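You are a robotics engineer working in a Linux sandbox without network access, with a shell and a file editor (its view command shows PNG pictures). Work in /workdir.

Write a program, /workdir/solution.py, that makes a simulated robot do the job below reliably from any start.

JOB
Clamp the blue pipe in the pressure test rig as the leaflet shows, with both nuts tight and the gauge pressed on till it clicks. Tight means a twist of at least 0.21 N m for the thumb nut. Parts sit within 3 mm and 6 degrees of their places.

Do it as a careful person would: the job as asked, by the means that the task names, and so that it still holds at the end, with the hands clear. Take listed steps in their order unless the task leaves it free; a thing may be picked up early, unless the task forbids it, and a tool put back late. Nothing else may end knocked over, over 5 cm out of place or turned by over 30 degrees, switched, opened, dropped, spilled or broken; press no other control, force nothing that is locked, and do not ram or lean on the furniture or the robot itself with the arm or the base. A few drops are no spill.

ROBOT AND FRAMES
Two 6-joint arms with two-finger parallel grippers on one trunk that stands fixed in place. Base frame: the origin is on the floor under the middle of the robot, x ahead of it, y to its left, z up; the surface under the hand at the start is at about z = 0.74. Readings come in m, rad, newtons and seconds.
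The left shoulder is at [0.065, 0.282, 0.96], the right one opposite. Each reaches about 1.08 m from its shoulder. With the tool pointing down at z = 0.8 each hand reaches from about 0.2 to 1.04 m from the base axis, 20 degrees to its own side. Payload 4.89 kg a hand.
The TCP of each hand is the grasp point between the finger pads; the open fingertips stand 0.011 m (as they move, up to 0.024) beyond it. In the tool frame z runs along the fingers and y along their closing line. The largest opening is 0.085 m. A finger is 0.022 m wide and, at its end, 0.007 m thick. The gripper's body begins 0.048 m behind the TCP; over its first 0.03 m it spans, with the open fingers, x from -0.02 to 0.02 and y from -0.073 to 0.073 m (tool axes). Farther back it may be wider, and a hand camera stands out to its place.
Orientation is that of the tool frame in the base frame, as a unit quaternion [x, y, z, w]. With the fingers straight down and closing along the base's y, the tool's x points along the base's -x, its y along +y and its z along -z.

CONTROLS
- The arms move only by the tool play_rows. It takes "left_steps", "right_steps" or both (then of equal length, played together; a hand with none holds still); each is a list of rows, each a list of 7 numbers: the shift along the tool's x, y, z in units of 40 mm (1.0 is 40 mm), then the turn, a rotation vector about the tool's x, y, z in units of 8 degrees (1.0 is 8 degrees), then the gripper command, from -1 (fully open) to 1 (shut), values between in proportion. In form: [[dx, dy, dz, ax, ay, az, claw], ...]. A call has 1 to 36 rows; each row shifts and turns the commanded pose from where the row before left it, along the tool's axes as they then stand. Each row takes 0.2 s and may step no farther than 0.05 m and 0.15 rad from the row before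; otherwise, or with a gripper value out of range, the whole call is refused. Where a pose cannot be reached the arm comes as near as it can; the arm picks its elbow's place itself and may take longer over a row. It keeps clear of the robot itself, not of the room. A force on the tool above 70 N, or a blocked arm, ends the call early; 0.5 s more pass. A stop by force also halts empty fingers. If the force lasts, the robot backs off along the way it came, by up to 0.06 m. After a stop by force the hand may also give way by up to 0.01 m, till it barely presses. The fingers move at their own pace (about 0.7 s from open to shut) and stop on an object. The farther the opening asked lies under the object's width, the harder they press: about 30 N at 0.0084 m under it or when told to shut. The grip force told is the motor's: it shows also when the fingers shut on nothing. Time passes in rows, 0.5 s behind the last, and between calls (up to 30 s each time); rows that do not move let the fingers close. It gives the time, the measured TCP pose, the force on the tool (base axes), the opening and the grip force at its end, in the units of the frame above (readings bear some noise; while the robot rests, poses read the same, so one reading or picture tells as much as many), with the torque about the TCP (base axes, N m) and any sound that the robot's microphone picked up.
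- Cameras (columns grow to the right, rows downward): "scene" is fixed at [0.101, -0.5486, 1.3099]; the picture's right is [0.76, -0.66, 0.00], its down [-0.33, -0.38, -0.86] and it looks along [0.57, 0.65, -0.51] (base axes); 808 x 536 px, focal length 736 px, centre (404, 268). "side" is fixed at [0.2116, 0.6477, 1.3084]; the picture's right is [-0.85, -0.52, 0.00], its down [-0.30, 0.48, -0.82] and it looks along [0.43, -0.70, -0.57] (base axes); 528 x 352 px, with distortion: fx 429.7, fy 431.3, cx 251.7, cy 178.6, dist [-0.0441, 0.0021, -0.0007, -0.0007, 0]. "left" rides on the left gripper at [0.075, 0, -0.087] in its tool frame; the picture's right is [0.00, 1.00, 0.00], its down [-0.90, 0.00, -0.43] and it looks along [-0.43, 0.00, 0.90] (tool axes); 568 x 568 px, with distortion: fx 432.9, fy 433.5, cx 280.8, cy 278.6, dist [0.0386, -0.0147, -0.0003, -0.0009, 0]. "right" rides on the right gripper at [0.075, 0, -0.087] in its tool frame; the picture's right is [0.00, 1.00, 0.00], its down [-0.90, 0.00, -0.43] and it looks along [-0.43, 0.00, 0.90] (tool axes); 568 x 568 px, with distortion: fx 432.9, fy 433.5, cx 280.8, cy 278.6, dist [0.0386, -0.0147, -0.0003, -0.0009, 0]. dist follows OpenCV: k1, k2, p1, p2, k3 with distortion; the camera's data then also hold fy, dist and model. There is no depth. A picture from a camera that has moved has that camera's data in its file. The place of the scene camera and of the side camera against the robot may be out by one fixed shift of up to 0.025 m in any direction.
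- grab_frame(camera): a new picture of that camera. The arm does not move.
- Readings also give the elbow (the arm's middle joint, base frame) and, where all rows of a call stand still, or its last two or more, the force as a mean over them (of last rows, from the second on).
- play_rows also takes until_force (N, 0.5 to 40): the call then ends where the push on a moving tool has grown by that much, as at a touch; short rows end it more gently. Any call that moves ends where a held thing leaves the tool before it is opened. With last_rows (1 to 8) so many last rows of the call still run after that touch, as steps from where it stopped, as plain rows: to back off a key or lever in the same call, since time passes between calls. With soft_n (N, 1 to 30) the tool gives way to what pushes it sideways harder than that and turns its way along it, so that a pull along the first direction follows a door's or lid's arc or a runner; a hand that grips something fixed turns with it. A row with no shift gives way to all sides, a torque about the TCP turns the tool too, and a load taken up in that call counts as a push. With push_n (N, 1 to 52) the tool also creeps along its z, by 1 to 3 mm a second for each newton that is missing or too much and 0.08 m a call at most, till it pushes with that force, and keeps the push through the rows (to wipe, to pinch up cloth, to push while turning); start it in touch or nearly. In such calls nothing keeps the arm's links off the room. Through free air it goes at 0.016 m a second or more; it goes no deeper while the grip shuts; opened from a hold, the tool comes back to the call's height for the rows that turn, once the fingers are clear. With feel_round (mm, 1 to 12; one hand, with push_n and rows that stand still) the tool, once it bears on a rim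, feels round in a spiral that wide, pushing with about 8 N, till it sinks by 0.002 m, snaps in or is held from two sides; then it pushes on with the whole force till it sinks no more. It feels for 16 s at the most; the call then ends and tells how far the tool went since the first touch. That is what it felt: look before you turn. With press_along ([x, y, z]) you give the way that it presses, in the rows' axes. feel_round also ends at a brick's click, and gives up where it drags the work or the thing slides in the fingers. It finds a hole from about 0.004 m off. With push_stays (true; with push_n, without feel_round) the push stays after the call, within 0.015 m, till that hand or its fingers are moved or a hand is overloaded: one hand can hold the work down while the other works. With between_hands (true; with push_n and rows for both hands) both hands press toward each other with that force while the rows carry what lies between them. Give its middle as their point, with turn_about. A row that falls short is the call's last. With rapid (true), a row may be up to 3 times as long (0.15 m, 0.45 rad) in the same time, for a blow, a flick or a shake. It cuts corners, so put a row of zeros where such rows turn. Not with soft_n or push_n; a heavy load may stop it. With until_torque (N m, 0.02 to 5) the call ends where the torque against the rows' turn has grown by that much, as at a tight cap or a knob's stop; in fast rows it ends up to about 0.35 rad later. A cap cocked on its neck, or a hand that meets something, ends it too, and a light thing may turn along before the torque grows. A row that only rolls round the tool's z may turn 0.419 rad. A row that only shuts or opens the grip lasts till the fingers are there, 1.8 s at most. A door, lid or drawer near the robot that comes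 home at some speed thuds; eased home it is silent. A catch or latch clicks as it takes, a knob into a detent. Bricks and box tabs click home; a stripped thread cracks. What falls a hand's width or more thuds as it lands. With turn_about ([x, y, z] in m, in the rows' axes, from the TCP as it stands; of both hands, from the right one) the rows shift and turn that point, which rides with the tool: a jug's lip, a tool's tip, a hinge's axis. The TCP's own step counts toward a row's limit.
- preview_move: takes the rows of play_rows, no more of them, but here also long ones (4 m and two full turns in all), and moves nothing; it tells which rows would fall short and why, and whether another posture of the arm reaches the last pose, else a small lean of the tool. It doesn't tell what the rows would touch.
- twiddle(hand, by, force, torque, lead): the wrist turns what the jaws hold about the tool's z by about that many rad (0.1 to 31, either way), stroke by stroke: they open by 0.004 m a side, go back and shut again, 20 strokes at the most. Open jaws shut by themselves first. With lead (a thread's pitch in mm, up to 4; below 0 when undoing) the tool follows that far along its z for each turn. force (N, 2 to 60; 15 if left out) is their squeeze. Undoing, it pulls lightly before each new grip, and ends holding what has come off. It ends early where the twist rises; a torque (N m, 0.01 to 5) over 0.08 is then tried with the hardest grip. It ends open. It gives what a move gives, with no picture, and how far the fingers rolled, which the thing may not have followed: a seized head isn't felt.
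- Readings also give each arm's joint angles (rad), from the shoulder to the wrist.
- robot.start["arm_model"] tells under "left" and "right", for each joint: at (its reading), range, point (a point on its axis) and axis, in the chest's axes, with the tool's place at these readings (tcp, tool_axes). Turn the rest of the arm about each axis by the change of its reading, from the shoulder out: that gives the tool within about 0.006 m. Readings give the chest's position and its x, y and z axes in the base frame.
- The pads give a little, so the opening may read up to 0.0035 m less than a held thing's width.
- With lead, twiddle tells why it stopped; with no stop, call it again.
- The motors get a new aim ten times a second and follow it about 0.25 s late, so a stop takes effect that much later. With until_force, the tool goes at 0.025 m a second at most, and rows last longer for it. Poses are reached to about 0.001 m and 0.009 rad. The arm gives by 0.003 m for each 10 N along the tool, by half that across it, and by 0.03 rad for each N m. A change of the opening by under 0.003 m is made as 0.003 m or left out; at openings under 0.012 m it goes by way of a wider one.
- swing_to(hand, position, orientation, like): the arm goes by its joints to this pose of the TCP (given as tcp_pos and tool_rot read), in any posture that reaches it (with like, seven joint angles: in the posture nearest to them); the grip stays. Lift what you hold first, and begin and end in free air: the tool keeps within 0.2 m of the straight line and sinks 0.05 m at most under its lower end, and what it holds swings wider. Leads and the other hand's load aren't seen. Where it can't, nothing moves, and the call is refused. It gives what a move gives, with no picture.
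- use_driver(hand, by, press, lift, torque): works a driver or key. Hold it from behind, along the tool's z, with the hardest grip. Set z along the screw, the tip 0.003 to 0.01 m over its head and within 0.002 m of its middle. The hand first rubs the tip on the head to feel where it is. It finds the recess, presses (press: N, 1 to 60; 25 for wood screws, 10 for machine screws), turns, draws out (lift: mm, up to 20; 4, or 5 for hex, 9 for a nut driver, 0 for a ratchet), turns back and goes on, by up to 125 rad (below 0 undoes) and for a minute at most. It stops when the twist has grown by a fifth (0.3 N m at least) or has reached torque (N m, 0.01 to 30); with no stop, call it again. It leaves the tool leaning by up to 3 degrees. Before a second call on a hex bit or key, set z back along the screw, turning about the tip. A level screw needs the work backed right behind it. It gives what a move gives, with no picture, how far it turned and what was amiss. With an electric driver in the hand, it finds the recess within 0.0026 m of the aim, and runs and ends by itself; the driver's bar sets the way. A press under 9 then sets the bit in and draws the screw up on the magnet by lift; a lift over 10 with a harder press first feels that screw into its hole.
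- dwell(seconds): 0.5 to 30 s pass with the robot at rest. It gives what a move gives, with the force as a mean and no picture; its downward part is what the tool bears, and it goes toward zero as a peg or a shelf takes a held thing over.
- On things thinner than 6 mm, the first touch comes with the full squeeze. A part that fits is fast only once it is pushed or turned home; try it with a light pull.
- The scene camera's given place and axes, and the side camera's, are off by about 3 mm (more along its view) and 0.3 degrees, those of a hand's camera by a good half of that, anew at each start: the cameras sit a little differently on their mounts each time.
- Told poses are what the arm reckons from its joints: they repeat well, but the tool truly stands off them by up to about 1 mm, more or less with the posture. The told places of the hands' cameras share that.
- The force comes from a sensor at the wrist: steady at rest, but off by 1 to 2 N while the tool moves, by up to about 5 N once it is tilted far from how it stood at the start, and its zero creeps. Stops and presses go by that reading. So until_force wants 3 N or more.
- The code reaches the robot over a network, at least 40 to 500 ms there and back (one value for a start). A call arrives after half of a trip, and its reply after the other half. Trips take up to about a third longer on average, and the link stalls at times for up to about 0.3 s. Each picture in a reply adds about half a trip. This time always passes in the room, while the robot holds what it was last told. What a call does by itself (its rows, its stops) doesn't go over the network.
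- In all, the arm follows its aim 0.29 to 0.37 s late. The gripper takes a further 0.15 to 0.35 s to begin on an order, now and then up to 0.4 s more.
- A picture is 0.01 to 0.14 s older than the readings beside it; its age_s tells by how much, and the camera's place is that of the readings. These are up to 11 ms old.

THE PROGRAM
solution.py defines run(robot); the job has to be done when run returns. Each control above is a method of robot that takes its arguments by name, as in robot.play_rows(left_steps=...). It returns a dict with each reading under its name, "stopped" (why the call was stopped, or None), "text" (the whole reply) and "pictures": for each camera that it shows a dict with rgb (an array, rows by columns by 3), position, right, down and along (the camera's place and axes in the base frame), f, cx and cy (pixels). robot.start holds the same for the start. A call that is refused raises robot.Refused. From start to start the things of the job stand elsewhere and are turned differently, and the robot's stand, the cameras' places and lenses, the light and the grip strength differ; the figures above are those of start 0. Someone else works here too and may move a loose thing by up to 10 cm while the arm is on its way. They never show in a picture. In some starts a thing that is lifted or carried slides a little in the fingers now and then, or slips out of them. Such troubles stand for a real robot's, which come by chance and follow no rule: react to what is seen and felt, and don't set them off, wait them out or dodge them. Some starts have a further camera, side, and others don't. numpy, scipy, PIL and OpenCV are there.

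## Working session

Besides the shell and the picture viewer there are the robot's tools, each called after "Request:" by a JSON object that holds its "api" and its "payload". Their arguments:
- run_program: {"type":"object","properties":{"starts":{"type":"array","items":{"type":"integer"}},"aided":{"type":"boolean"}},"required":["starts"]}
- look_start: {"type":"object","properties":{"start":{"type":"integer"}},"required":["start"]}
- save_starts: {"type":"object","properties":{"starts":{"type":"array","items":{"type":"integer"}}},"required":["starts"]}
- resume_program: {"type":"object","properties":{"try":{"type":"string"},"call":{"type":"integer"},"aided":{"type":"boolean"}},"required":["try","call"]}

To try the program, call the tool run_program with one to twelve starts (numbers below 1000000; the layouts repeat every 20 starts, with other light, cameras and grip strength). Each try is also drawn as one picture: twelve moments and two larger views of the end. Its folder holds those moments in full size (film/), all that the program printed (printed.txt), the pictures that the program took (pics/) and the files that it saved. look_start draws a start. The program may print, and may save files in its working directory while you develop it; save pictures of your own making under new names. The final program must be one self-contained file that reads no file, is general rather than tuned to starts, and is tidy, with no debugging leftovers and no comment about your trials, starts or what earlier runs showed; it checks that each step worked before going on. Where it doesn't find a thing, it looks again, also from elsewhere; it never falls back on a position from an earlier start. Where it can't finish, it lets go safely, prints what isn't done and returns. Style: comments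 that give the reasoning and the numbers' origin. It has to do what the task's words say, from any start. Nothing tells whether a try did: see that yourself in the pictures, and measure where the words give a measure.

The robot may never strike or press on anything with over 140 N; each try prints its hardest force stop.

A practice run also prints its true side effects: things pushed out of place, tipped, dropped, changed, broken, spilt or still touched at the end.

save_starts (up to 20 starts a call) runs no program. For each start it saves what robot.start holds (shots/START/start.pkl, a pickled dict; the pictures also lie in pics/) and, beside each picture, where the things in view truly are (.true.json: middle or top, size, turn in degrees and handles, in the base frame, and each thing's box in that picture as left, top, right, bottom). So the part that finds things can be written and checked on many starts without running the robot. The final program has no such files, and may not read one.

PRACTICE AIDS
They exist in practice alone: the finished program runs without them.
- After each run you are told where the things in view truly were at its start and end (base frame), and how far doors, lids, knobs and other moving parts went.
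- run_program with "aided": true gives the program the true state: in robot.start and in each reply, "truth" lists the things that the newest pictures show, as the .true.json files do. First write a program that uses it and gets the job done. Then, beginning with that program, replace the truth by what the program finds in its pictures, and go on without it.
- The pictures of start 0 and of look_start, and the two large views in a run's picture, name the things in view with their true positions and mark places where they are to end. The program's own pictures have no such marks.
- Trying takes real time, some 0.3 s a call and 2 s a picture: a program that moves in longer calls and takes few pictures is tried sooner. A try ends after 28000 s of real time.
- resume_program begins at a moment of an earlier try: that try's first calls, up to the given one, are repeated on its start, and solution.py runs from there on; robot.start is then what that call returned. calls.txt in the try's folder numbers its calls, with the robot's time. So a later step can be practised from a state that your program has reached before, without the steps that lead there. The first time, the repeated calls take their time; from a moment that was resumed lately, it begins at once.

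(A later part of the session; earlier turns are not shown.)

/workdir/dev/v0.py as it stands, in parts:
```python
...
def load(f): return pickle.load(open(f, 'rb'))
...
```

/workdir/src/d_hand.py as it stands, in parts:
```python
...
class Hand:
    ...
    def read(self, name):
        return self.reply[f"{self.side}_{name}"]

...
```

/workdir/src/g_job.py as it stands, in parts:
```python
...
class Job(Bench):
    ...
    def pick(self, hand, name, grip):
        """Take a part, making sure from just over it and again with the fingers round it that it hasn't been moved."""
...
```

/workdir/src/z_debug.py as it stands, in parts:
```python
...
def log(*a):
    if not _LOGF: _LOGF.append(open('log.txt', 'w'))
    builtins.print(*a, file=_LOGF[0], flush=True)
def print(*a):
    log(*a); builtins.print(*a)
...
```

Request:
{"api": "run_program", "payload": {"starts": [21,26,28,29,30,31,32,33], "aided": true}}

```text
start 21: the program ran to its end; ended at 893 s after 342 calls; force stops 0; side effects: none; picture: runs/020_start21/film.png
truly, at the start (base frame, m): pipe test base middle [0.667, 0.104, 0.83], turned -163.0 degrees; seal ring middle [0.918, 0.224, 0.745], turned -131.0 degrees; water pipe middle [0.646, -0.111, 0.795], turned -4.0 degrees; end plug middle [0.856, 0.027, 0.766], turned 98.0 degrees; clamp bar middle [0.767, -0.101, 0.746], turned 103.0 degrees; thumb nut middle [0.839, -0.155, 0.747], turned 160.0 degrees; thumb nut middle [0.909, -0.07, 0.747], turned -72.0 degrees; pressure gauge middle [0.718, -0.236, 0.765], turned -157.0 degrees
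truly, at the end (base frame, m): pipe test base middle [0.667, 0.104, 0.83], turned -163.0 degrees; seal ring middle [0.666, 0.103, 0.763], turned -106.0 degrees; water pipe middle [0.666, 0.103, 0.823], turned 7.0 degrees; end plug middle [0.666, 0.104, 0.89], turned 98.0 degrees; clamp bar middle [0.667, 0.104, 0.894], turned 17.0 degrees; thumb nut middle [0.622, 0.09, 0.907], turned -169.0 degrees; thumb nut middle [0.712, 0.118, 0.907], turned -100.0 degrees; pressure gauge middle [0.666, 0.104, 0.925], turned -139.0 degrees
PLAN nut 2 right direct False thing tilt 0 hand [ 0.9044 -0.0709  0.7693] yaw 22 tilt 15.0 pitch -15 opening 0.048 room 0.057 bonus 0.004
The pipe is clamped, both nuts are tight and the gauge has clicked on.
turns 1:34.0 2:38.5! 1:1.8! 1:1.4! 2:0.2! 1:0.1! 2:0.0! cpu 20

start 26: the program ran to its end; ended at 1204 s after 423 calls; force stops 0; side effects: none; picture: runs/020_start26/film.png
truly, at the start (base frame, m): pipe test base middle [0.492, -0.36, 0.83], turned 104.0 degrees; seal ring middle [0.609, 0.182, 0.745], turned 48.0 degrees; water pipe middle [0.585, 0.075, 0.795], turned -95.0 degrees; end plug middle [0.712, 0.098, 0.766], turned 87.0 degrees; clamp bar middle [0.689, -0.195, 0.746], turned -91.0 degrees; thumb nut middle [0.741, -0.093, 0.747], turned 172.0 degrees; thumb nut middle [0.772, -0.159, 0.747], turned -93.0 degrees; pressure gauge middle [0.571, -0.18, 0.765], turned -111.0 degrees; gauge holder middle [0.71, -0.36, 0.751], turned -90.0 degrees; leaflet middle [0.947, -0.052, 0.873], turned -88.0 degrees
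truly, at the end (base frame, m): pipe test base middle [0.492, -0.36, 0.83], turned 104.0 degrees; seal ring middle [0.492, -0.36, 0.763], turned -58.0 degrees; water pipe middle [0.492, -0.359, 0.823], turned -139.0 degrees; end plug middle [0.493, -0.359, 0.89], turned 34.0 degrees; clamp bar middle [0.492, -0.36, 0.894], turned 103.0 degrees; thumb nut middle [0.481, -0.314, 0.907], turned 104.0 degrees; thumb nut middle [0.503, -0.406, 0.907], turned 8.0 degrees; pressure gauge middle [0.493, -0.359, 0.925], turned -140.0 degrees
  SLID plug [-0.5  0.1 -4.6] -0.0
  LOWER bar left 12.1
The nut 1 fell out of the fingers.
Trying again: the right arm was stopped: the held thing left the tool.
PLAN nut 1 right direct False thing tilt 180 hand [ 0.729  -0.1837  0.7669] yaw -43 tilt 42.0 pitch -42 opening 0.048 room 0.025 bonus -0.007
The gauge fell out of the fingers.
Trying again: the right arm was stopped: the held thing left the tool.
The pipe is clamped, both nuts are tight and the gauge has clicked on.
turns 1:34.0 2:38.3! 1:1.7! 1:2.6! 2:0.0! 1:0.3! 2:2.6! 1:2.9! 2:2.1! 1:0.3! 2:0.0! cpu 23

start 28: the program ran to its end; ended at 939 s after 360 calls; force stops 0; side effects: none; picture: runs/020_start28/film.png
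truly, at the start (base frame, m): pipe test base middle [0.683, 0.124, 0.83], turned -99.0 degrees; seal ring middle [0.634, 0.259, 0.745], turned -152.0 degrees; water pipe middle [0.443, -0.009, 0.795], turned -99.0 degrees; end plug middle [0.575, 0.116, 0.766], turned -82.0 degrees; clamp bar middle [0.542, -0.017, 0.746], turned 102.0 degrees; thumb nut middle [0.436, -0.091, 0.747], turned 53.0 degrees; thumb nut middle [0.607, -0.168, 0.747], turned -120.0 degrees; pressure gauge middle [0.743, -0.193, 0.765], turned -144.0 degrees; gauge holder middle [0.66, -0.26, 0.751], turned -90.0 degrees; pellet jar middle [0.95, 0.45, 0.787], turned -89.0 degrees; leaflet middle [0.9, 0.101, 0.873], turned -88.0 degrees
truly, at the end (base frame, m): pipe test base middle [0.683, 0.124, 0.83], turned -99.0 degrees; seal ring middle [0.683, 0.123, 0.763], turned 132.0 degrees; water pipe middle [0.683, 0.124, 0.823], turned -115.0 degrees; end plug middle [0.684, 0.124, 0.89], turned -83.0 degrees; clamp bar middle [0.683, 0.124, 0.894], turned 82.0 degrees; thumb nut middle [0.69, 0.17, 0.907], turned 27.0 degrees; thumb nut middle [0.676, 0.077, 0.907], turned -119.0 degrees; pressure gauge middle [0.684, 0.124, 0.925], turned -129.0 degrees
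The bar fell out of the fingers.
Trying again: the left arm was stopped: the held thing left the tool.
  SLID bar [-0.3 -0.  -3.6] 0.0
The bar fell out of the fingers.
Trying again: the left arm was stopped: the held thing left the tool.
The pipe is clamped, both nuts are tight and the gauge has clicked on.
turns 1:34.0 2:37.6! 1:1.8! 1:2.6! 2:0.1! 1:0.5! 2:0.1! cpu 22

start 29: the program ran to its end; ended at 865 s after 315 calls; force stops 0; side effects: none; picture: runs/020_start29/film.png
truly, at the start (base frame, m): pipe test base middle [0.461, -0.138, 0.83], turned 125.0 degrees; seal ring middle [0.523, 0.07, 0.745], turned -95.0 degrees; water pipe middle [0.662, 0.199, 0.795], turned -121.0 degrees; end plug middle [0.609, -0.057, 0.766], turned -23.0 degrees; clamp bar middle [0.595, -0.24, 0.746], turned -82.0 degrees; thumb nut middle [0.44, -0.379, 0.747], turned -179.0 degrees; thumb nut middle [0.58, -0.126, 0.747], turned 179.0 degrees; pressure gauge middle [0.71, -0.451, 0.765], turned 63.0 degrees; gauge holder middle [0.61, -0.41, 0.751], turned -90.0 degrees; leaflet middle [0.834, -0.124, 0.873], turned -82.0 degrees
truly, at the end (base frame, m): pipe test base middle [0.461, -0.138, 0.83], turned 125.0 degrees; seal ring middle [0.46, -0.139, 0.763], turned 171.0 degrees; water pipe middle [0.46, -0.138, 0.823], turned -160.0 degrees; end plug middle [0.46, -0.138, 0.89], turned -43.0 degrees; clamp bar middle [0.461, -0.138, 0.894], turned -56.0 degrees; thumb nut middle [0.487, -0.177, 0.907], turned -172.0 degrees; thumb nut middle [0.434, -0.099, 0.907], turned 83.0 degrees; pressure gauge middle [0.46, -0.138, 0.925], turned 103.0 degrees; gauge holder middle [0.61, -0.41, 0.751], turned -90.0 degrees
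  SLID pipe [1.2 0.1 1.2] -0.0
The pipe is clamped, both nuts are tight and the gauge has clicked on.
turns 1:34.0 2:38.4! 1:2.1! 1:1.7! 2:0.3! 1:0.3! 2:0.3! cpu 19

start 30: the program ran to its end; ended at 876 s after 329 calls; force stops 0; side effects: none; picture: runs/020_start30/film.png
truly, at the start (base frame, m): pipe test base middle [0.512, 0.074, 0.83], turned 163.0 degrees; seal ring middle [0.461, 0.183, 0.745], turned 82.0 degrees; water pipe middle [0.311, 0.071, 0.795], turned 36.0 degrees; end plug middle [0.597, 0.323, 0.766], turned 36.0 degrees; clamp bar middle [0.572, -0.113, 0.746], turned -125.0 degrees; thumb nut middle [0.463, -0.226, 0.747], turned 79.0 degrees; thumb nut middle [0.471, -0.368, 0.747], turned 121.0 degrees; pressure gauge middle [0.421, -0.074, 0.765], turned -121.0 degrees; pellet jar middle [0.9, 0.4, 0.787], turned -89.0 degrees; leaflet middle [0.843, 0.029, 0.873], turned -88.0 degrees; gauge holder middle [0.61, -0.31, 0.751], turned -90.0 degrees; retain box middle [0.88, 0.56, 0.777], turned -96.0 degrees
truly, at the end (base frame, m): pipe test base middle [0.512, 0.074, 0.83], turned 162.0 degrees; seal ring middle [0.512, 0.074, 0.763], turned 22.0 degrees; water pipe middle [0.512, 0.073, 0.823], turned 13.0 degrees; end plug middle [0.511, 0.073, 0.89], turned 8.0 degrees; clamp bar middle [0.512, 0.073, 0.894], turned -17.0 degrees; thumb nut middle [0.467, 0.088, 0.907], turned 59.0 degrees; thumb nut middle [0.557, 0.059, 0.907], turned 142.0 degrees; pressure gauge middle [0.511, 0.073, 0.925], turned -120.0 degrees; gauge holder middle [0.61, -0.31, 0.751], turned -90.0 degrees
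Trying again: the ring is not where it was.
The pipe is clamped, both nuts are tight and the gauge has clicked on.
turns 1:34.0 2:38.3! 1:1.7! 1:2.6! 2:0.5! 1:0.5! 2:0.5! cpu 20

start 31: the program ran to its end; ended at 899 s after 336 calls; force stops 0; side effects: none; picture: runs/020_start31/film.png
truly, at the start (base frame, m): pipe test base middle [0.465, -0.028, 0.83], turned 55.0 degrees; seal ring middle [0.652, -0.073, 0.745], turned -136.0 degrees; water pipe middle [0.742, 0.257, 0.795], turned -110.0 degrees; end plug middle [0.563, 0.126, 0.766], turned 42.0 degrees; clamp bar middle [0.397, -0.212, 0.746], turned 105.0 degrees; thumb nut middle [0.494, -0.254, 0.747], turned -40.0 degrees; thumb nut middle [0.727, -0.018, 0.747], turned 25.0 degrees; pressure gauge middle [0.609, -0.243, 0.765], turned 113.0 degrees; gauge holder middle [0.66, -0.36, 0.751], turned -90.0 degrees; leaflet middle [0.896, -0.005, 0.873], turned -89.0 degrees
truly, at the end (base frame, m): pipe test base middle [0.465, -0.028, 0.83], turned 55.0 degrees; seal ring middle [0.465, -0.027, 0.763], turned -100.0 degrees; water pipe middle [0.465, -0.028, 0.823], turned -106.0 degrees; end plug middle [0.464, -0.027, 0.89], turned 15.0 degrees; clamp bar middle [0.466, -0.027, 0.894], turned 55.0 degrees; thumb nut middle [0.438, -0.066, 0.907], turned -19.0 degrees; thumb nut middle [0.492, 0.011, 0.907], turned -30.0 degrees; pressure gauge middle [0.464, -0.027, 0.925], turned 133.0 degrees; gauge holder middle [0.66, -0.36, 0.751], turned -90.0 degrees
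The pipe is clamped, both nuts are tight and the gauge has clicked on.
turns 1:34.0 2:38.5! 1:1.8! 1:2.6! 2:0.3! 1:2.6! 2:0.3! 1:0.0! 2:0.3! cpu 19

start 32: the program ran to its end; ended at 1132 s after 399 calls; force stops 0; side effects: none; picture: runs/020_start32/film.png
truly, at the start (base frame, m): pipe test base middle [0.658, -0.011, 0.83], turned -82.0 degrees; seal ring middle [0.533, 0.02, 0.745], turned -139.0 degrees; water pipe middle [0.709, 0.126, 0.795], turned -17.0 degrees; end plug middle [0.761, -0.06, 0.766], turned 5.0 degrees; clamp bar middle [0.534, -0.267, 0.746], turned 143.0 degrees; thumb nut middle [0.827, -0.385, 0.747], turned -102.0 degrees; thumb nut middle [0.727, -0.283, 0.747], turned -90.0 degrees; pressure gauge middle [0.646, -0.183, 0.765], turned -111.0 degrees; gauge holder middle [0.71, -0.36, 0.751], turned -90.0 degrees; leaflet middle [0.928, 0.03, 0.873], turned -91.0 degrees
truly, at the end (base frame, m): pipe test base middle [0.658, -0.011, 0.83], turned -82.0 degrees; seal ring middle [0.658, -0.01, 0.763], turned -92.0 degrees; water pipe middle [0.659, -0.011, 0.823], turned -37.0 degrees; end plug middle [0.658, -0.011, 0.89], turned -31.0 degrees; clamp bar middle [0.659, -0.011, 0.894], turned -81.0 degrees; thumb nut middle [0.652, 0.035, 0.907], turned -87.0 degrees; thumb nut middle [0.665, -0.058, 0.907], turned -109.0 degrees; pressure gauge middle [0.658, -0.011, 0.925], turned -100.0 degrees
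The ring fell out of the fingers.
Trying again: the right arm was stopped: the held thing left the tool.
  SLID ring [ 1.  -0.2 -3. ] -0.0
Trying again: the plug is not where it was.
  SLID bar [-0.1  0.  -2.6] -0.0
The pipe is clamped, both nuts are tight and the gauge has clicked on.
turns 1:34.0 2:38.4! 1:1.8! 1:2.6! 2:0.3! 1:0.1! 2:3.7! 1:0.2! 2:6.0 1:0.1! 2:0.3! cpu 23

start 33: the program ran to its end; ended at 949 s after 354 calls; force stops 0; side effects: none; picture: runs/020_start33/film.png
truly, at the start (base frame, m): pipe test base middle [0.64, 0.149, 0.83], turned 5.0 degrees; seal ring middle [0.498, 0.026, 0.745], turned -53.0 degrees; water pipe middle [0.477, 0.147, 0.795], turned 35.0 degrees; end plug middle [0.412, 0.246, 0.766], turned 76.0 degrees; clamp bar middle [0.445, -0.285, 0.746], turned -136.0 degrees; thumb nut middle [0.578, -0.061, 0.747], turned -46.0 degrees; thumb nut middle [0.736, -0.311, 0.747], turned 93.0 degrees; pressure gauge middle [0.724, -0.088, 0.765], turned -112.0 degrees; gauge holder middle [0.66, -0.31, 0.751], turned -90.0 degrees
truly, at the end (base frame, m): pipe test base middle [0.64, 0.149, 0.83], turned 5.0 degrees; seal ring middle [0.64, 0.15, 0.763], turned -95.0 degrees; water pipe middle [0.641, 0.149, 0.823], turned 40.0 degrees; end plug middle [0.64, 0.149, 0.89], turned 64.0 degrees; clamp bar middle [0.64, 0.15, 0.894], turned -175.0 degrees; thumb nut middle [0.687, 0.153, 0.907], turned -37.0 degrees; thumb nut middle [0.593, 0.145, 0.907], turned 86.0 degrees; pressure gauge middle [0.64, 0.149, 0.925], turned -89.0 degrees; gauge holder middle [0.66, -0.31, 0.751], turned -90.0 degrees
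The plug fell out of the fingers.
Trying again: the left arm was stopped: the held thing left the tool.
  LOWER bar left 11.9
The pipe is clamped, both nuts are tight and the gauge has clicked on.
turns 1:34.0 2:38.4! 1:1.4! 1:2.1! 2:0.0! 1:0.0! 2:0.0! cpu 21
```

```bash
cd /workdir; cat > dev/nuts.py <<'E'
import sys, glob, pickle, re, numpy as np
for R in sorted(glob.glob(f'/workdir/runs/{sys.argv[1]}')):
    L = open(R + '/log.txt').read(); turns = re.findall(r'TURN nut (\d) (\S+) (\S+) (\w)', L)
    fs = sorted(glob.glob(R + '/s[0-9]*.pkl')); idx = [i for i, f in enumerate(fs) if 'turn_nut' in f]
    if not idx: continue
    Y = []
    for f in [fs[i] for i in idx] + [fs[-1]]:
        d = pickle.load(open(f, 'rb')); b = d['things']['base'][1]
        ns = sorted([t for t in d['truth'] if t['name'] == 'thumb nut'], key=lambda t: (np.array(t['centre']) - b[:3, 3]) @ b[:3, 0]); Y.append([t['yaw'] for t in ns] if len(ns) == 2 else [np.nan] * 2)
    D = -((np.diff(Y, axis=0) + 180) % 360 - 180)
    force = re.findall(r'grip<pick.* w 0.0[0-4]\d* (\d\d\.\d)', L)[-1]
    print(R.split('/')[-1], force, ' '.join(f"{n}:{a}{'!' * (ok == 'T')}({d[int(n) - 1]:.0f}{'' if abs(d[2 - int(n)]) < 1 else '/%.0f' % d[2 - int(n)]})" for (n, q, a, ok), d in list(zip(turns, D))[2:]))
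E
python3 dev/nuts.py '0[12][09]_start*'
```

```text
Traceback (most recent call last):
  File "/workdir/dev/nuts.py", line 3, in <module>
    L = open(R + '/log.txt').read(); turns = re.findall(r'TURN nut (\d) (\S+) (\S+) (\w)', L)
        ~~~~^^^^^^^^^^^^^^^^
FileNotFoundError: [Errno 2] No such file or directory: '/workdir/runs/010_start4/log.txt'
```

```bash
cd /workdir; ls; ls runs | tail -30; cat dev/nuts.py; wc -l src/*.py
```

```text
build.sh
dev
old
pics
runs
shots
solution.py
src
start0
tmp
015_start7
015_start8
015_start9
016_start12
016_start13
016_start14
016_start15
016_start16
016_start17
016_start18
016_start19
017_start0
017_start2
018_start0
019_start20
019_start21
019_start23
019_start24
019_start25
019_start26
019_start27
019_start28
020_start21
020_start26
020_start28
020_start29
020_start30
020_start31
020_start32
020_start33
import sys, glob, pickle, re, numpy as np
for R in sorted(glob.glob(f'/workdir/runs/{sys.argv[1]}')):
    L = open(R + '/log.txt').read(); turns = re.findall(r'TURN nut (\d) (\S+) (\S+) (\w)', L)
    fs = sorted(glob.glob(R + '/s[0-9]*.pkl')); idx = [i for i, f in enumerate(fs) if 'turn_nut' in f]
    if not idx: continue
    Y = []
    for f in [fs[i] for i in idx] + [fs[-1]]:
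        d = pickle.load(open(f, 'rb')); b = d['things']['base'][1]
        ns = sorted([t for t in d['truth'] if t['name'] == 'thumb nut'], key=lambda t: (np.array(t['centre']) - b[:3, 3]) @ b[:3, 0]); Y.append([t['yaw'] for t in ns] if len(ns) == 2 else [np.nan] * 2)
    D = -((np.diff(Y, axis=0) + 180) % 360 - 180)
    force = re.findall(r'grip<pick.* w 0.0[0-4]\d* (\d\d\.\d)', L)[-1]
    print(R.split('/')[-1], force, ' '.join(f"{n}:{a}{'!' * (ok == 'T')}({d[int(n) - 1]:.0f}{'' if abs(d[2 - int(n)]) < 1 else '/%.0f' % d[2 - int(n)]})" for (n, q, a, ok), d in list(zip(turns, D))[2:]))
   69 src/a_geometry.py
  158 src/b_shapes.py
  346 src/c_vision.py
  192 src/d_hand.py
   76 src/e_grips.py
  136 src/f_bench.py
  329 src/g_job.py
   83 src/z_debug.py
   15 src/z_state.py
   18 src/z_torque.py
 1422 total
```

```bash
cd /workdir; python3 dev/nuts.py '020_start*'; python3 dev/nuts.py '019_start*'; cat src/a_geometry.py src/b_shapes.py
```

```text
020_start21 29.0 1:1.8!(129) 1:1.4!(82) 2:0.2!(-0) 1:0.1!(9) 2:0.0!(-0)
020_start26 33.6 1:1.7!(137) 1:2.6!(96) 2:0.0!(-0) 1:0.3!(1) 2:2.6!(1) 1:2.9!(-2) 2:2.1!(-0) 1:0.3!(1) 2:0.0!(-0)
020_start28 31.6 1:1.8!(130) 1:2.6!(98) 2:0.1!(-0) 1:0.5!(1) 2:0.1!(-0)
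020_start29 41.1 1:2.1!(116) 1:1.7!(106) 2:0.3!(-0) 1:0.3!(3) 2:0.3!(-0)
020_start30 39.2 1:1.7!(145) 1:2.6!(92) 2:0.5!(-0) 1:0.5!(1) 2:0.5!(1)
020_start31 30.3 1:1.8!(131) 1:2.6!(79) 2:0.3!(-0) 1:2.6!(5) 2:0.3!(-0) 1:0.0!(-0) 2:0.3!(-0)
020_start32 33.5 1:1.8!(130) 1:2.6!(90) 2:0.3!(-0) 1:0.1!(1) 2:3.7!(-0) 1:0.2!(-0) 2:6.0(1) 1:0.1!(-0) 2:0.3!(-0)
020_start33 38.6 1:1.4!(114) 1:2.1!(104) 2:0.0!(-1) 1:0.0!(4) 2:0.0!(-0)
019_start20 30.6 1:1.7!(155) 1:0.8!(51) 2:0.1!(-0)
019_start23 35.4 1:1.8!(122) 1:2.6!(109) 2:0.1!(-0) 1:0.0!(2) 2:0.3!(-0)
019_start24 28.1 1:1.7!(129) 1:5.8!(94) 2:0.3!(-0) 1:0.1!(1) 2:6.0(1) 1:0.1!(-0) 2:6.0(-0) 1:0.1!(-0) 2:0.3!(-0)
019_start25 42.7 1:1.8!(127) 1:2.6!(107) 2:0.0!(-0) 1:0.0!(2) 2:0.0!(-0)
019_start27 29.8 1:1.8!(139) 1:0.8!(58) 2:6.0(1) 1:0.0!(10) 2:0.3!(-0)
from collections import namedtuple
from contextlib import suppress
from functools import partial
from itertools import product

import cv2
import numpy as np
from scipy.ndimage import map_coordinates
from scipy.signal import detrend
from scipy.spatial import cKDTree
from scipy.spatial.transform import Rotation

MM = 0.001
TABLE = 0.74


class Mishap(Exception):
    """One attempt went wrong; after a new look another may do."""


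class GiveUp(Exception):
    """The job can't be finished."""


def pose(at=(0, 0, 0), yaw=0.0, pitch=0.0):
    """A 4 x 4 pose: pitched about its y, then turned about the vertical."""
    out = np.eye(4)
    out[:3, :3] = Rotation.from_euler("ZY", [yaw, pitch]).as_matrix()
    out[:3, 3] = at
    return out


def shifted(frame, by):
    """The pose moved along the base's axes."""
    return pose(by) @ frame


def at_height(frame, z):
    return shifted(frame, (0, 0, z - frame[2, 3]))


def carry(frame, points):
    """Points given in a frame, as seen from outside it."""
    return points @ frame[:3, :3].T + frame[:3, 3]


def yaw_of(frame):
    """Heading of a frame, read from its y axis, which pitching leaves level."""
    return np.arctan2(-frame[0, 1], frame[1, 1])


def pitch_of(frame):
    """Pitch of a frame whose y axis is level."""
    return np.arctan2(-frame[2, 0], frame[2, 2])


def wrap(angle, period=2 * np.pi):
    return (angle + period / 2) % period - period / 2


def apart(a, b):
    """Level distance between two poses."""
    return np.hypot(*(a[:2, 3] - b[:2, 3]))


def tilt_of(frame):
    return np.arccos(np.clip(frame[2, 2], -1, 1))


# What a surface looks like. PLAIN is the table's own grey, which bare metal shares; ANY tells nothing.
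PLAIN, RED, BLUE, BRASS, DARK, WHITE, METAL, ANY = range(8)


class Solid:
    """An upright cylinder (size: its radius) or box (its half sides) with round holes (x, radius); given in mm."""

    def __init__(self, colour, low, high, size, at=(0, 0), holes=()):
        self.colour, self.low, self.high = colour, low * MM, high * MM
        self.round = np.isscalar(size)
        self.size = np.multiply(size, MM)
        self.at = np.multiply(at, MM)
        self.holes = [(x * MM, radius * MM) for x, radius in holes]

    def hit(self, eye, ray):
        """How far each ray goes till it meets the solid; infinite if it misses. Both come axis by axis."""
        x, y = eye[0] - float(self.at[0]), eye[1] - float(self.at[1])

        def slab(low, high, start, way):
            a, b = (low - start) / way, (high - start) / way
            return np.minimum(a, b), np.maximum(a, b)

        def tube(x, radius):
            square = ray[0] * ray[0] + ray[1] * ray[1]
            middle = -(x * ray[0] + y * ray[1]) / square
            half = np.sqrt(middle * middle - (x * x + y * y - radius * radius) / square)
            return middle - half, middle + half

        with np.errstate(all="ignore"):
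            spans = [slab(self.low, self.high, eye[2], ray[2])]
            if self.round:
                spans.append(tube(x, float(self.size)))
            else:
                spans += [slab(-half, half, start, way) for half, start, way in zip(self.size.tolist(), (x, y), ray)]
            enter, leave = spans[0]
            for first, last in spans[1:]:
                enter, leave = np.maximum(enter, first), np.minimum(leave, last)
            for along, radius in self.holes:
                first, last = tube(x - along, radius)
                enter = np.where((first < enter) & (enter < last), last, enter)
            return np.where((enter < leave) & (leave > 0), enter, np.inf)

    def outline(self, eye, pitch):
        """Points `pitch` apart on all edges that could show from the eye, and the edges' directions there."""
        pieces = []

        def line(start, end):
            count = max(1, int(np.linalg.norm(np.subtract(end, start)) / pitch))
            way = np.subtract(end, start)
            pieces.append((start + np.outer((np.arange(count) + 0.5) / count, way), np.tile(way, (count, 1))))

        for along, radius in self.holes + [(0, self.size)] * self.round:
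            angle = np.linspace(0, 2 * np.pi, max(12, int(2 * np.pi * radius / pitch)), endpoint=False)
            cos, sin = np.cos(angle), np.sin(angle)
            for z in (self.low, self.high):
                pieces.append((np.c_[along + radius * cos, radius * sin, z + 0 * cos], np.c_[-sin, cos, 0 * cos]))
        if self.round:
            x, y = eye[:2] - self.at
            spread = np.arccos(min(1, self.size / np.hypot(x, y)))
            corners = [self.size * np.array([np.cos(a), np.sin(a)]) for a in np.arctan2(y, x) + (-spread, spread)]
        else:
            corners = [self.size * signs for signs in [(1, 1), (1, -1), (-1, -1), (-1, 1)]]
            for k in range(4):
                for z in (self.low, self.high):
                    line((*corners[k - 1], z), (*corners[k], z))
        for corner in corners:
            line((*corner, self.low), (*corner, self.high))
        points, ways = (np.vstack(part) for part in zip(*pieces))
        return points + (*self.at, 0), ways / np.linalg.norm(ways, axis=1, keepdims=True)

    def skin(self):
        """Points on the edges and, 12 mm apart, on a box's top and round a cylinder's side."""
        points = [self.outline(np.array([1, 0, 0]), 6 * MM)[0]]
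        if self.round:
            rim = points[0][points[0][:, 2] == self.low]
            points += [rim + (0, 0, rise) for rise in np.arange(12 * MM, self.high - self.low, 12 * MM)]
        else:
            x, y = np.meshgrid(*(np.arange(-half, half, 12 * MM) for half in self.size))
            points.append(np.c_[x.ravel(), y.ravel(), np.zeros(x.size)] + (*self.at, self.high))
        return np.vstack(points)


RODS = (-47, 47)
SHAPES = {
    "pads": [Solid(DARK, -10.9, 26.4, (11, 0.5), (-0.75, y)) for y in (-43.1, 43.1)],
    "base": [Solid(BLUE, 2, 17, (74.8, 41.8)), Solid(BLUE, 0, 18, (74, 41)), Solid(ANY, 18, 46, 20)]
            + [Solid(ANY, 18, 150, 4.5, (x, 0)) for x in RODS] + [Solid(METAL, 150, 179.7, 3.8, (x, 0)) for x in RODS],
    "ring": [Solid(DARK, 0.3, 9.8, 26.8, holes=[(0, 20)])],
    "pipe": [Solid(BLUE, 0.5, 109.6, 24.8, holes=[(0, 20.5)])],
    "plug": [Solid(METAL, 0, 14, 19.5), Solid(DARK, 14, 17.4, 27), Solid(METAL, 17.4, 22.3, 26.95), Solid(METAL, 22.3, 24, 24.5),
             Solid(BRASS, 24, 50.3, 4.7)],
    "bar": [Solid(RED, 0.9, 11.8, (63.5, 17.8), holes=[(-47, 5), (0, 6), (47, 5)])],
    "nut": [Solid(BRASS, 0, 4.3, 9, holes=[(0, 4.2)]), Solid(BRASS, 4.3, 14.5, 13.78, holes=[(0, 4.2)])],
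    "gauge": [Solid(BRASS, 0, 18, 10.5), Solid(BRASS, 18, 28, 7), Solid(DARK, 28, 49.9, 24.6), Solid(WHITE, 49, 50, 22.6)],
    "holder": [Solid(DARK, 0, 8, 30), Solid(ANY, 8, 22, 4.5)],
    "leaflet": [Solid(ANY, -3, -0.3, (153, 210), (104, 134)), Solid(METAL, -1, -0.2, (38, 65)), Solid(BLUE, -1, -0.1, (34, 60.5)),
                Solid(RED, -1, 0, (14.5, 51)), Solid(DARK, -1, 0.1, 20), Solid(BRASS, -1, 0.1, 10.5, (0, -38)),
                Solid(BRASS, -1, 0.1, 10.5, (0, 38))],
}
# The colour by which a thing is spotted, and the height and radius (mm) of the patch that has it.
MARKS = dict(base=([BLUE], 15, 65), leaflet=([BLUE], 0, 45), bar=([RED], 6, 38), pipe=([BLUE], 55, 35),
             gauge=([DARK, WHITE], 39, 24), holder=([DARK], 5, 30), ring=([DARK], 5, 20), plug=([BRASS], 38, 7), nut=([BRASS], 9, 14))
TWO_WAY = ("ring", "pipe", "bar")
SKINS = {kind: np.vstack([(0, 0, 0)] + [solid.skin() for solid in solids]) for kind, solids in SHAPES.items()}


def cast(solids, frames, eye, rays):
    """Depth and colour of what each ray meets, for a stack of poses of the solids."""
    turns = frames[:, :3, :3].astype(np.float32)
    start = np.einsum("kji,kj->ik", turns, (eye - frames[:, :3, 3]).astype(np.float32))[:, :, None]
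    ways = [turns[:, :, axis] @ rays.T.astype(np.float32) for axis in range(3)]
    depth = np.full(ways[0].shape, np.inf, np.float32)
    colour = np.full(depth.shape, PLAIN, np.int8)
    for solid in solids:
        reach = solid.hit(start, ways)
        colour[reach < depth] = solid.colour
        depth = np.minimum(depth, reach)
    return depth, colour


def fingertip(opening):
    """How far the fingertips stand beyond the TCP; they swing on 57 mm links."""
    return 0.0246 - 0.057 * (1 - np.sqrt(1 - ((opening / 2 - 0.0055) / 0.057) ** 2))


def fingers(opening):
    """Boxes in the hand's frame that cover, with a margin, what the hand hides from its camera."""
    half, tip = opening / 2 / MM, -fingertip(opening) / MM
    solids = [Solid(ANY, 60, 80, (22, 60))]
    for depth, inner, outer, low, high in [(12.5, half - 1, half + 9, tip - 1.5, tip + 40),
                                           (14, half, half + 16, tip + 20, tip + 50),
                                           (20, 0.7 * half, half + 22, tip + 42, 65),
                                           (18, half + 15, 0.8 * half + 45, tip + 48, 65)]:
        solids += [Solid(ANY, low, high, (depth, (outer - inner) / 2), (0, sign * (inner + outer) / 2)) for sign in (-1, 1)]
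    return solids


class Thing:
    """A shape at a pose. Its frame lies at the middle of its foot."""

    def __init__(self, kind, frame):
        self.kind, self.frame, self.solids = kind, frame, SHAPES[kind]

    def at(self, frame):
        return Thing(self.kind, frame)

    @property
    def skin(self):
        return carry(self.frame, SKINS[self.kind])

    @property
    def middle(self):
        return carry(self.frame, np.array([0, 0, SKINS[self.kind][:, 2].max() / 2]))

    def turned_over(self):
        return self.at(self.frame @ pose((0, 0, SKINS[self.kind][:, 2].max()), pitch=np.pi))
```

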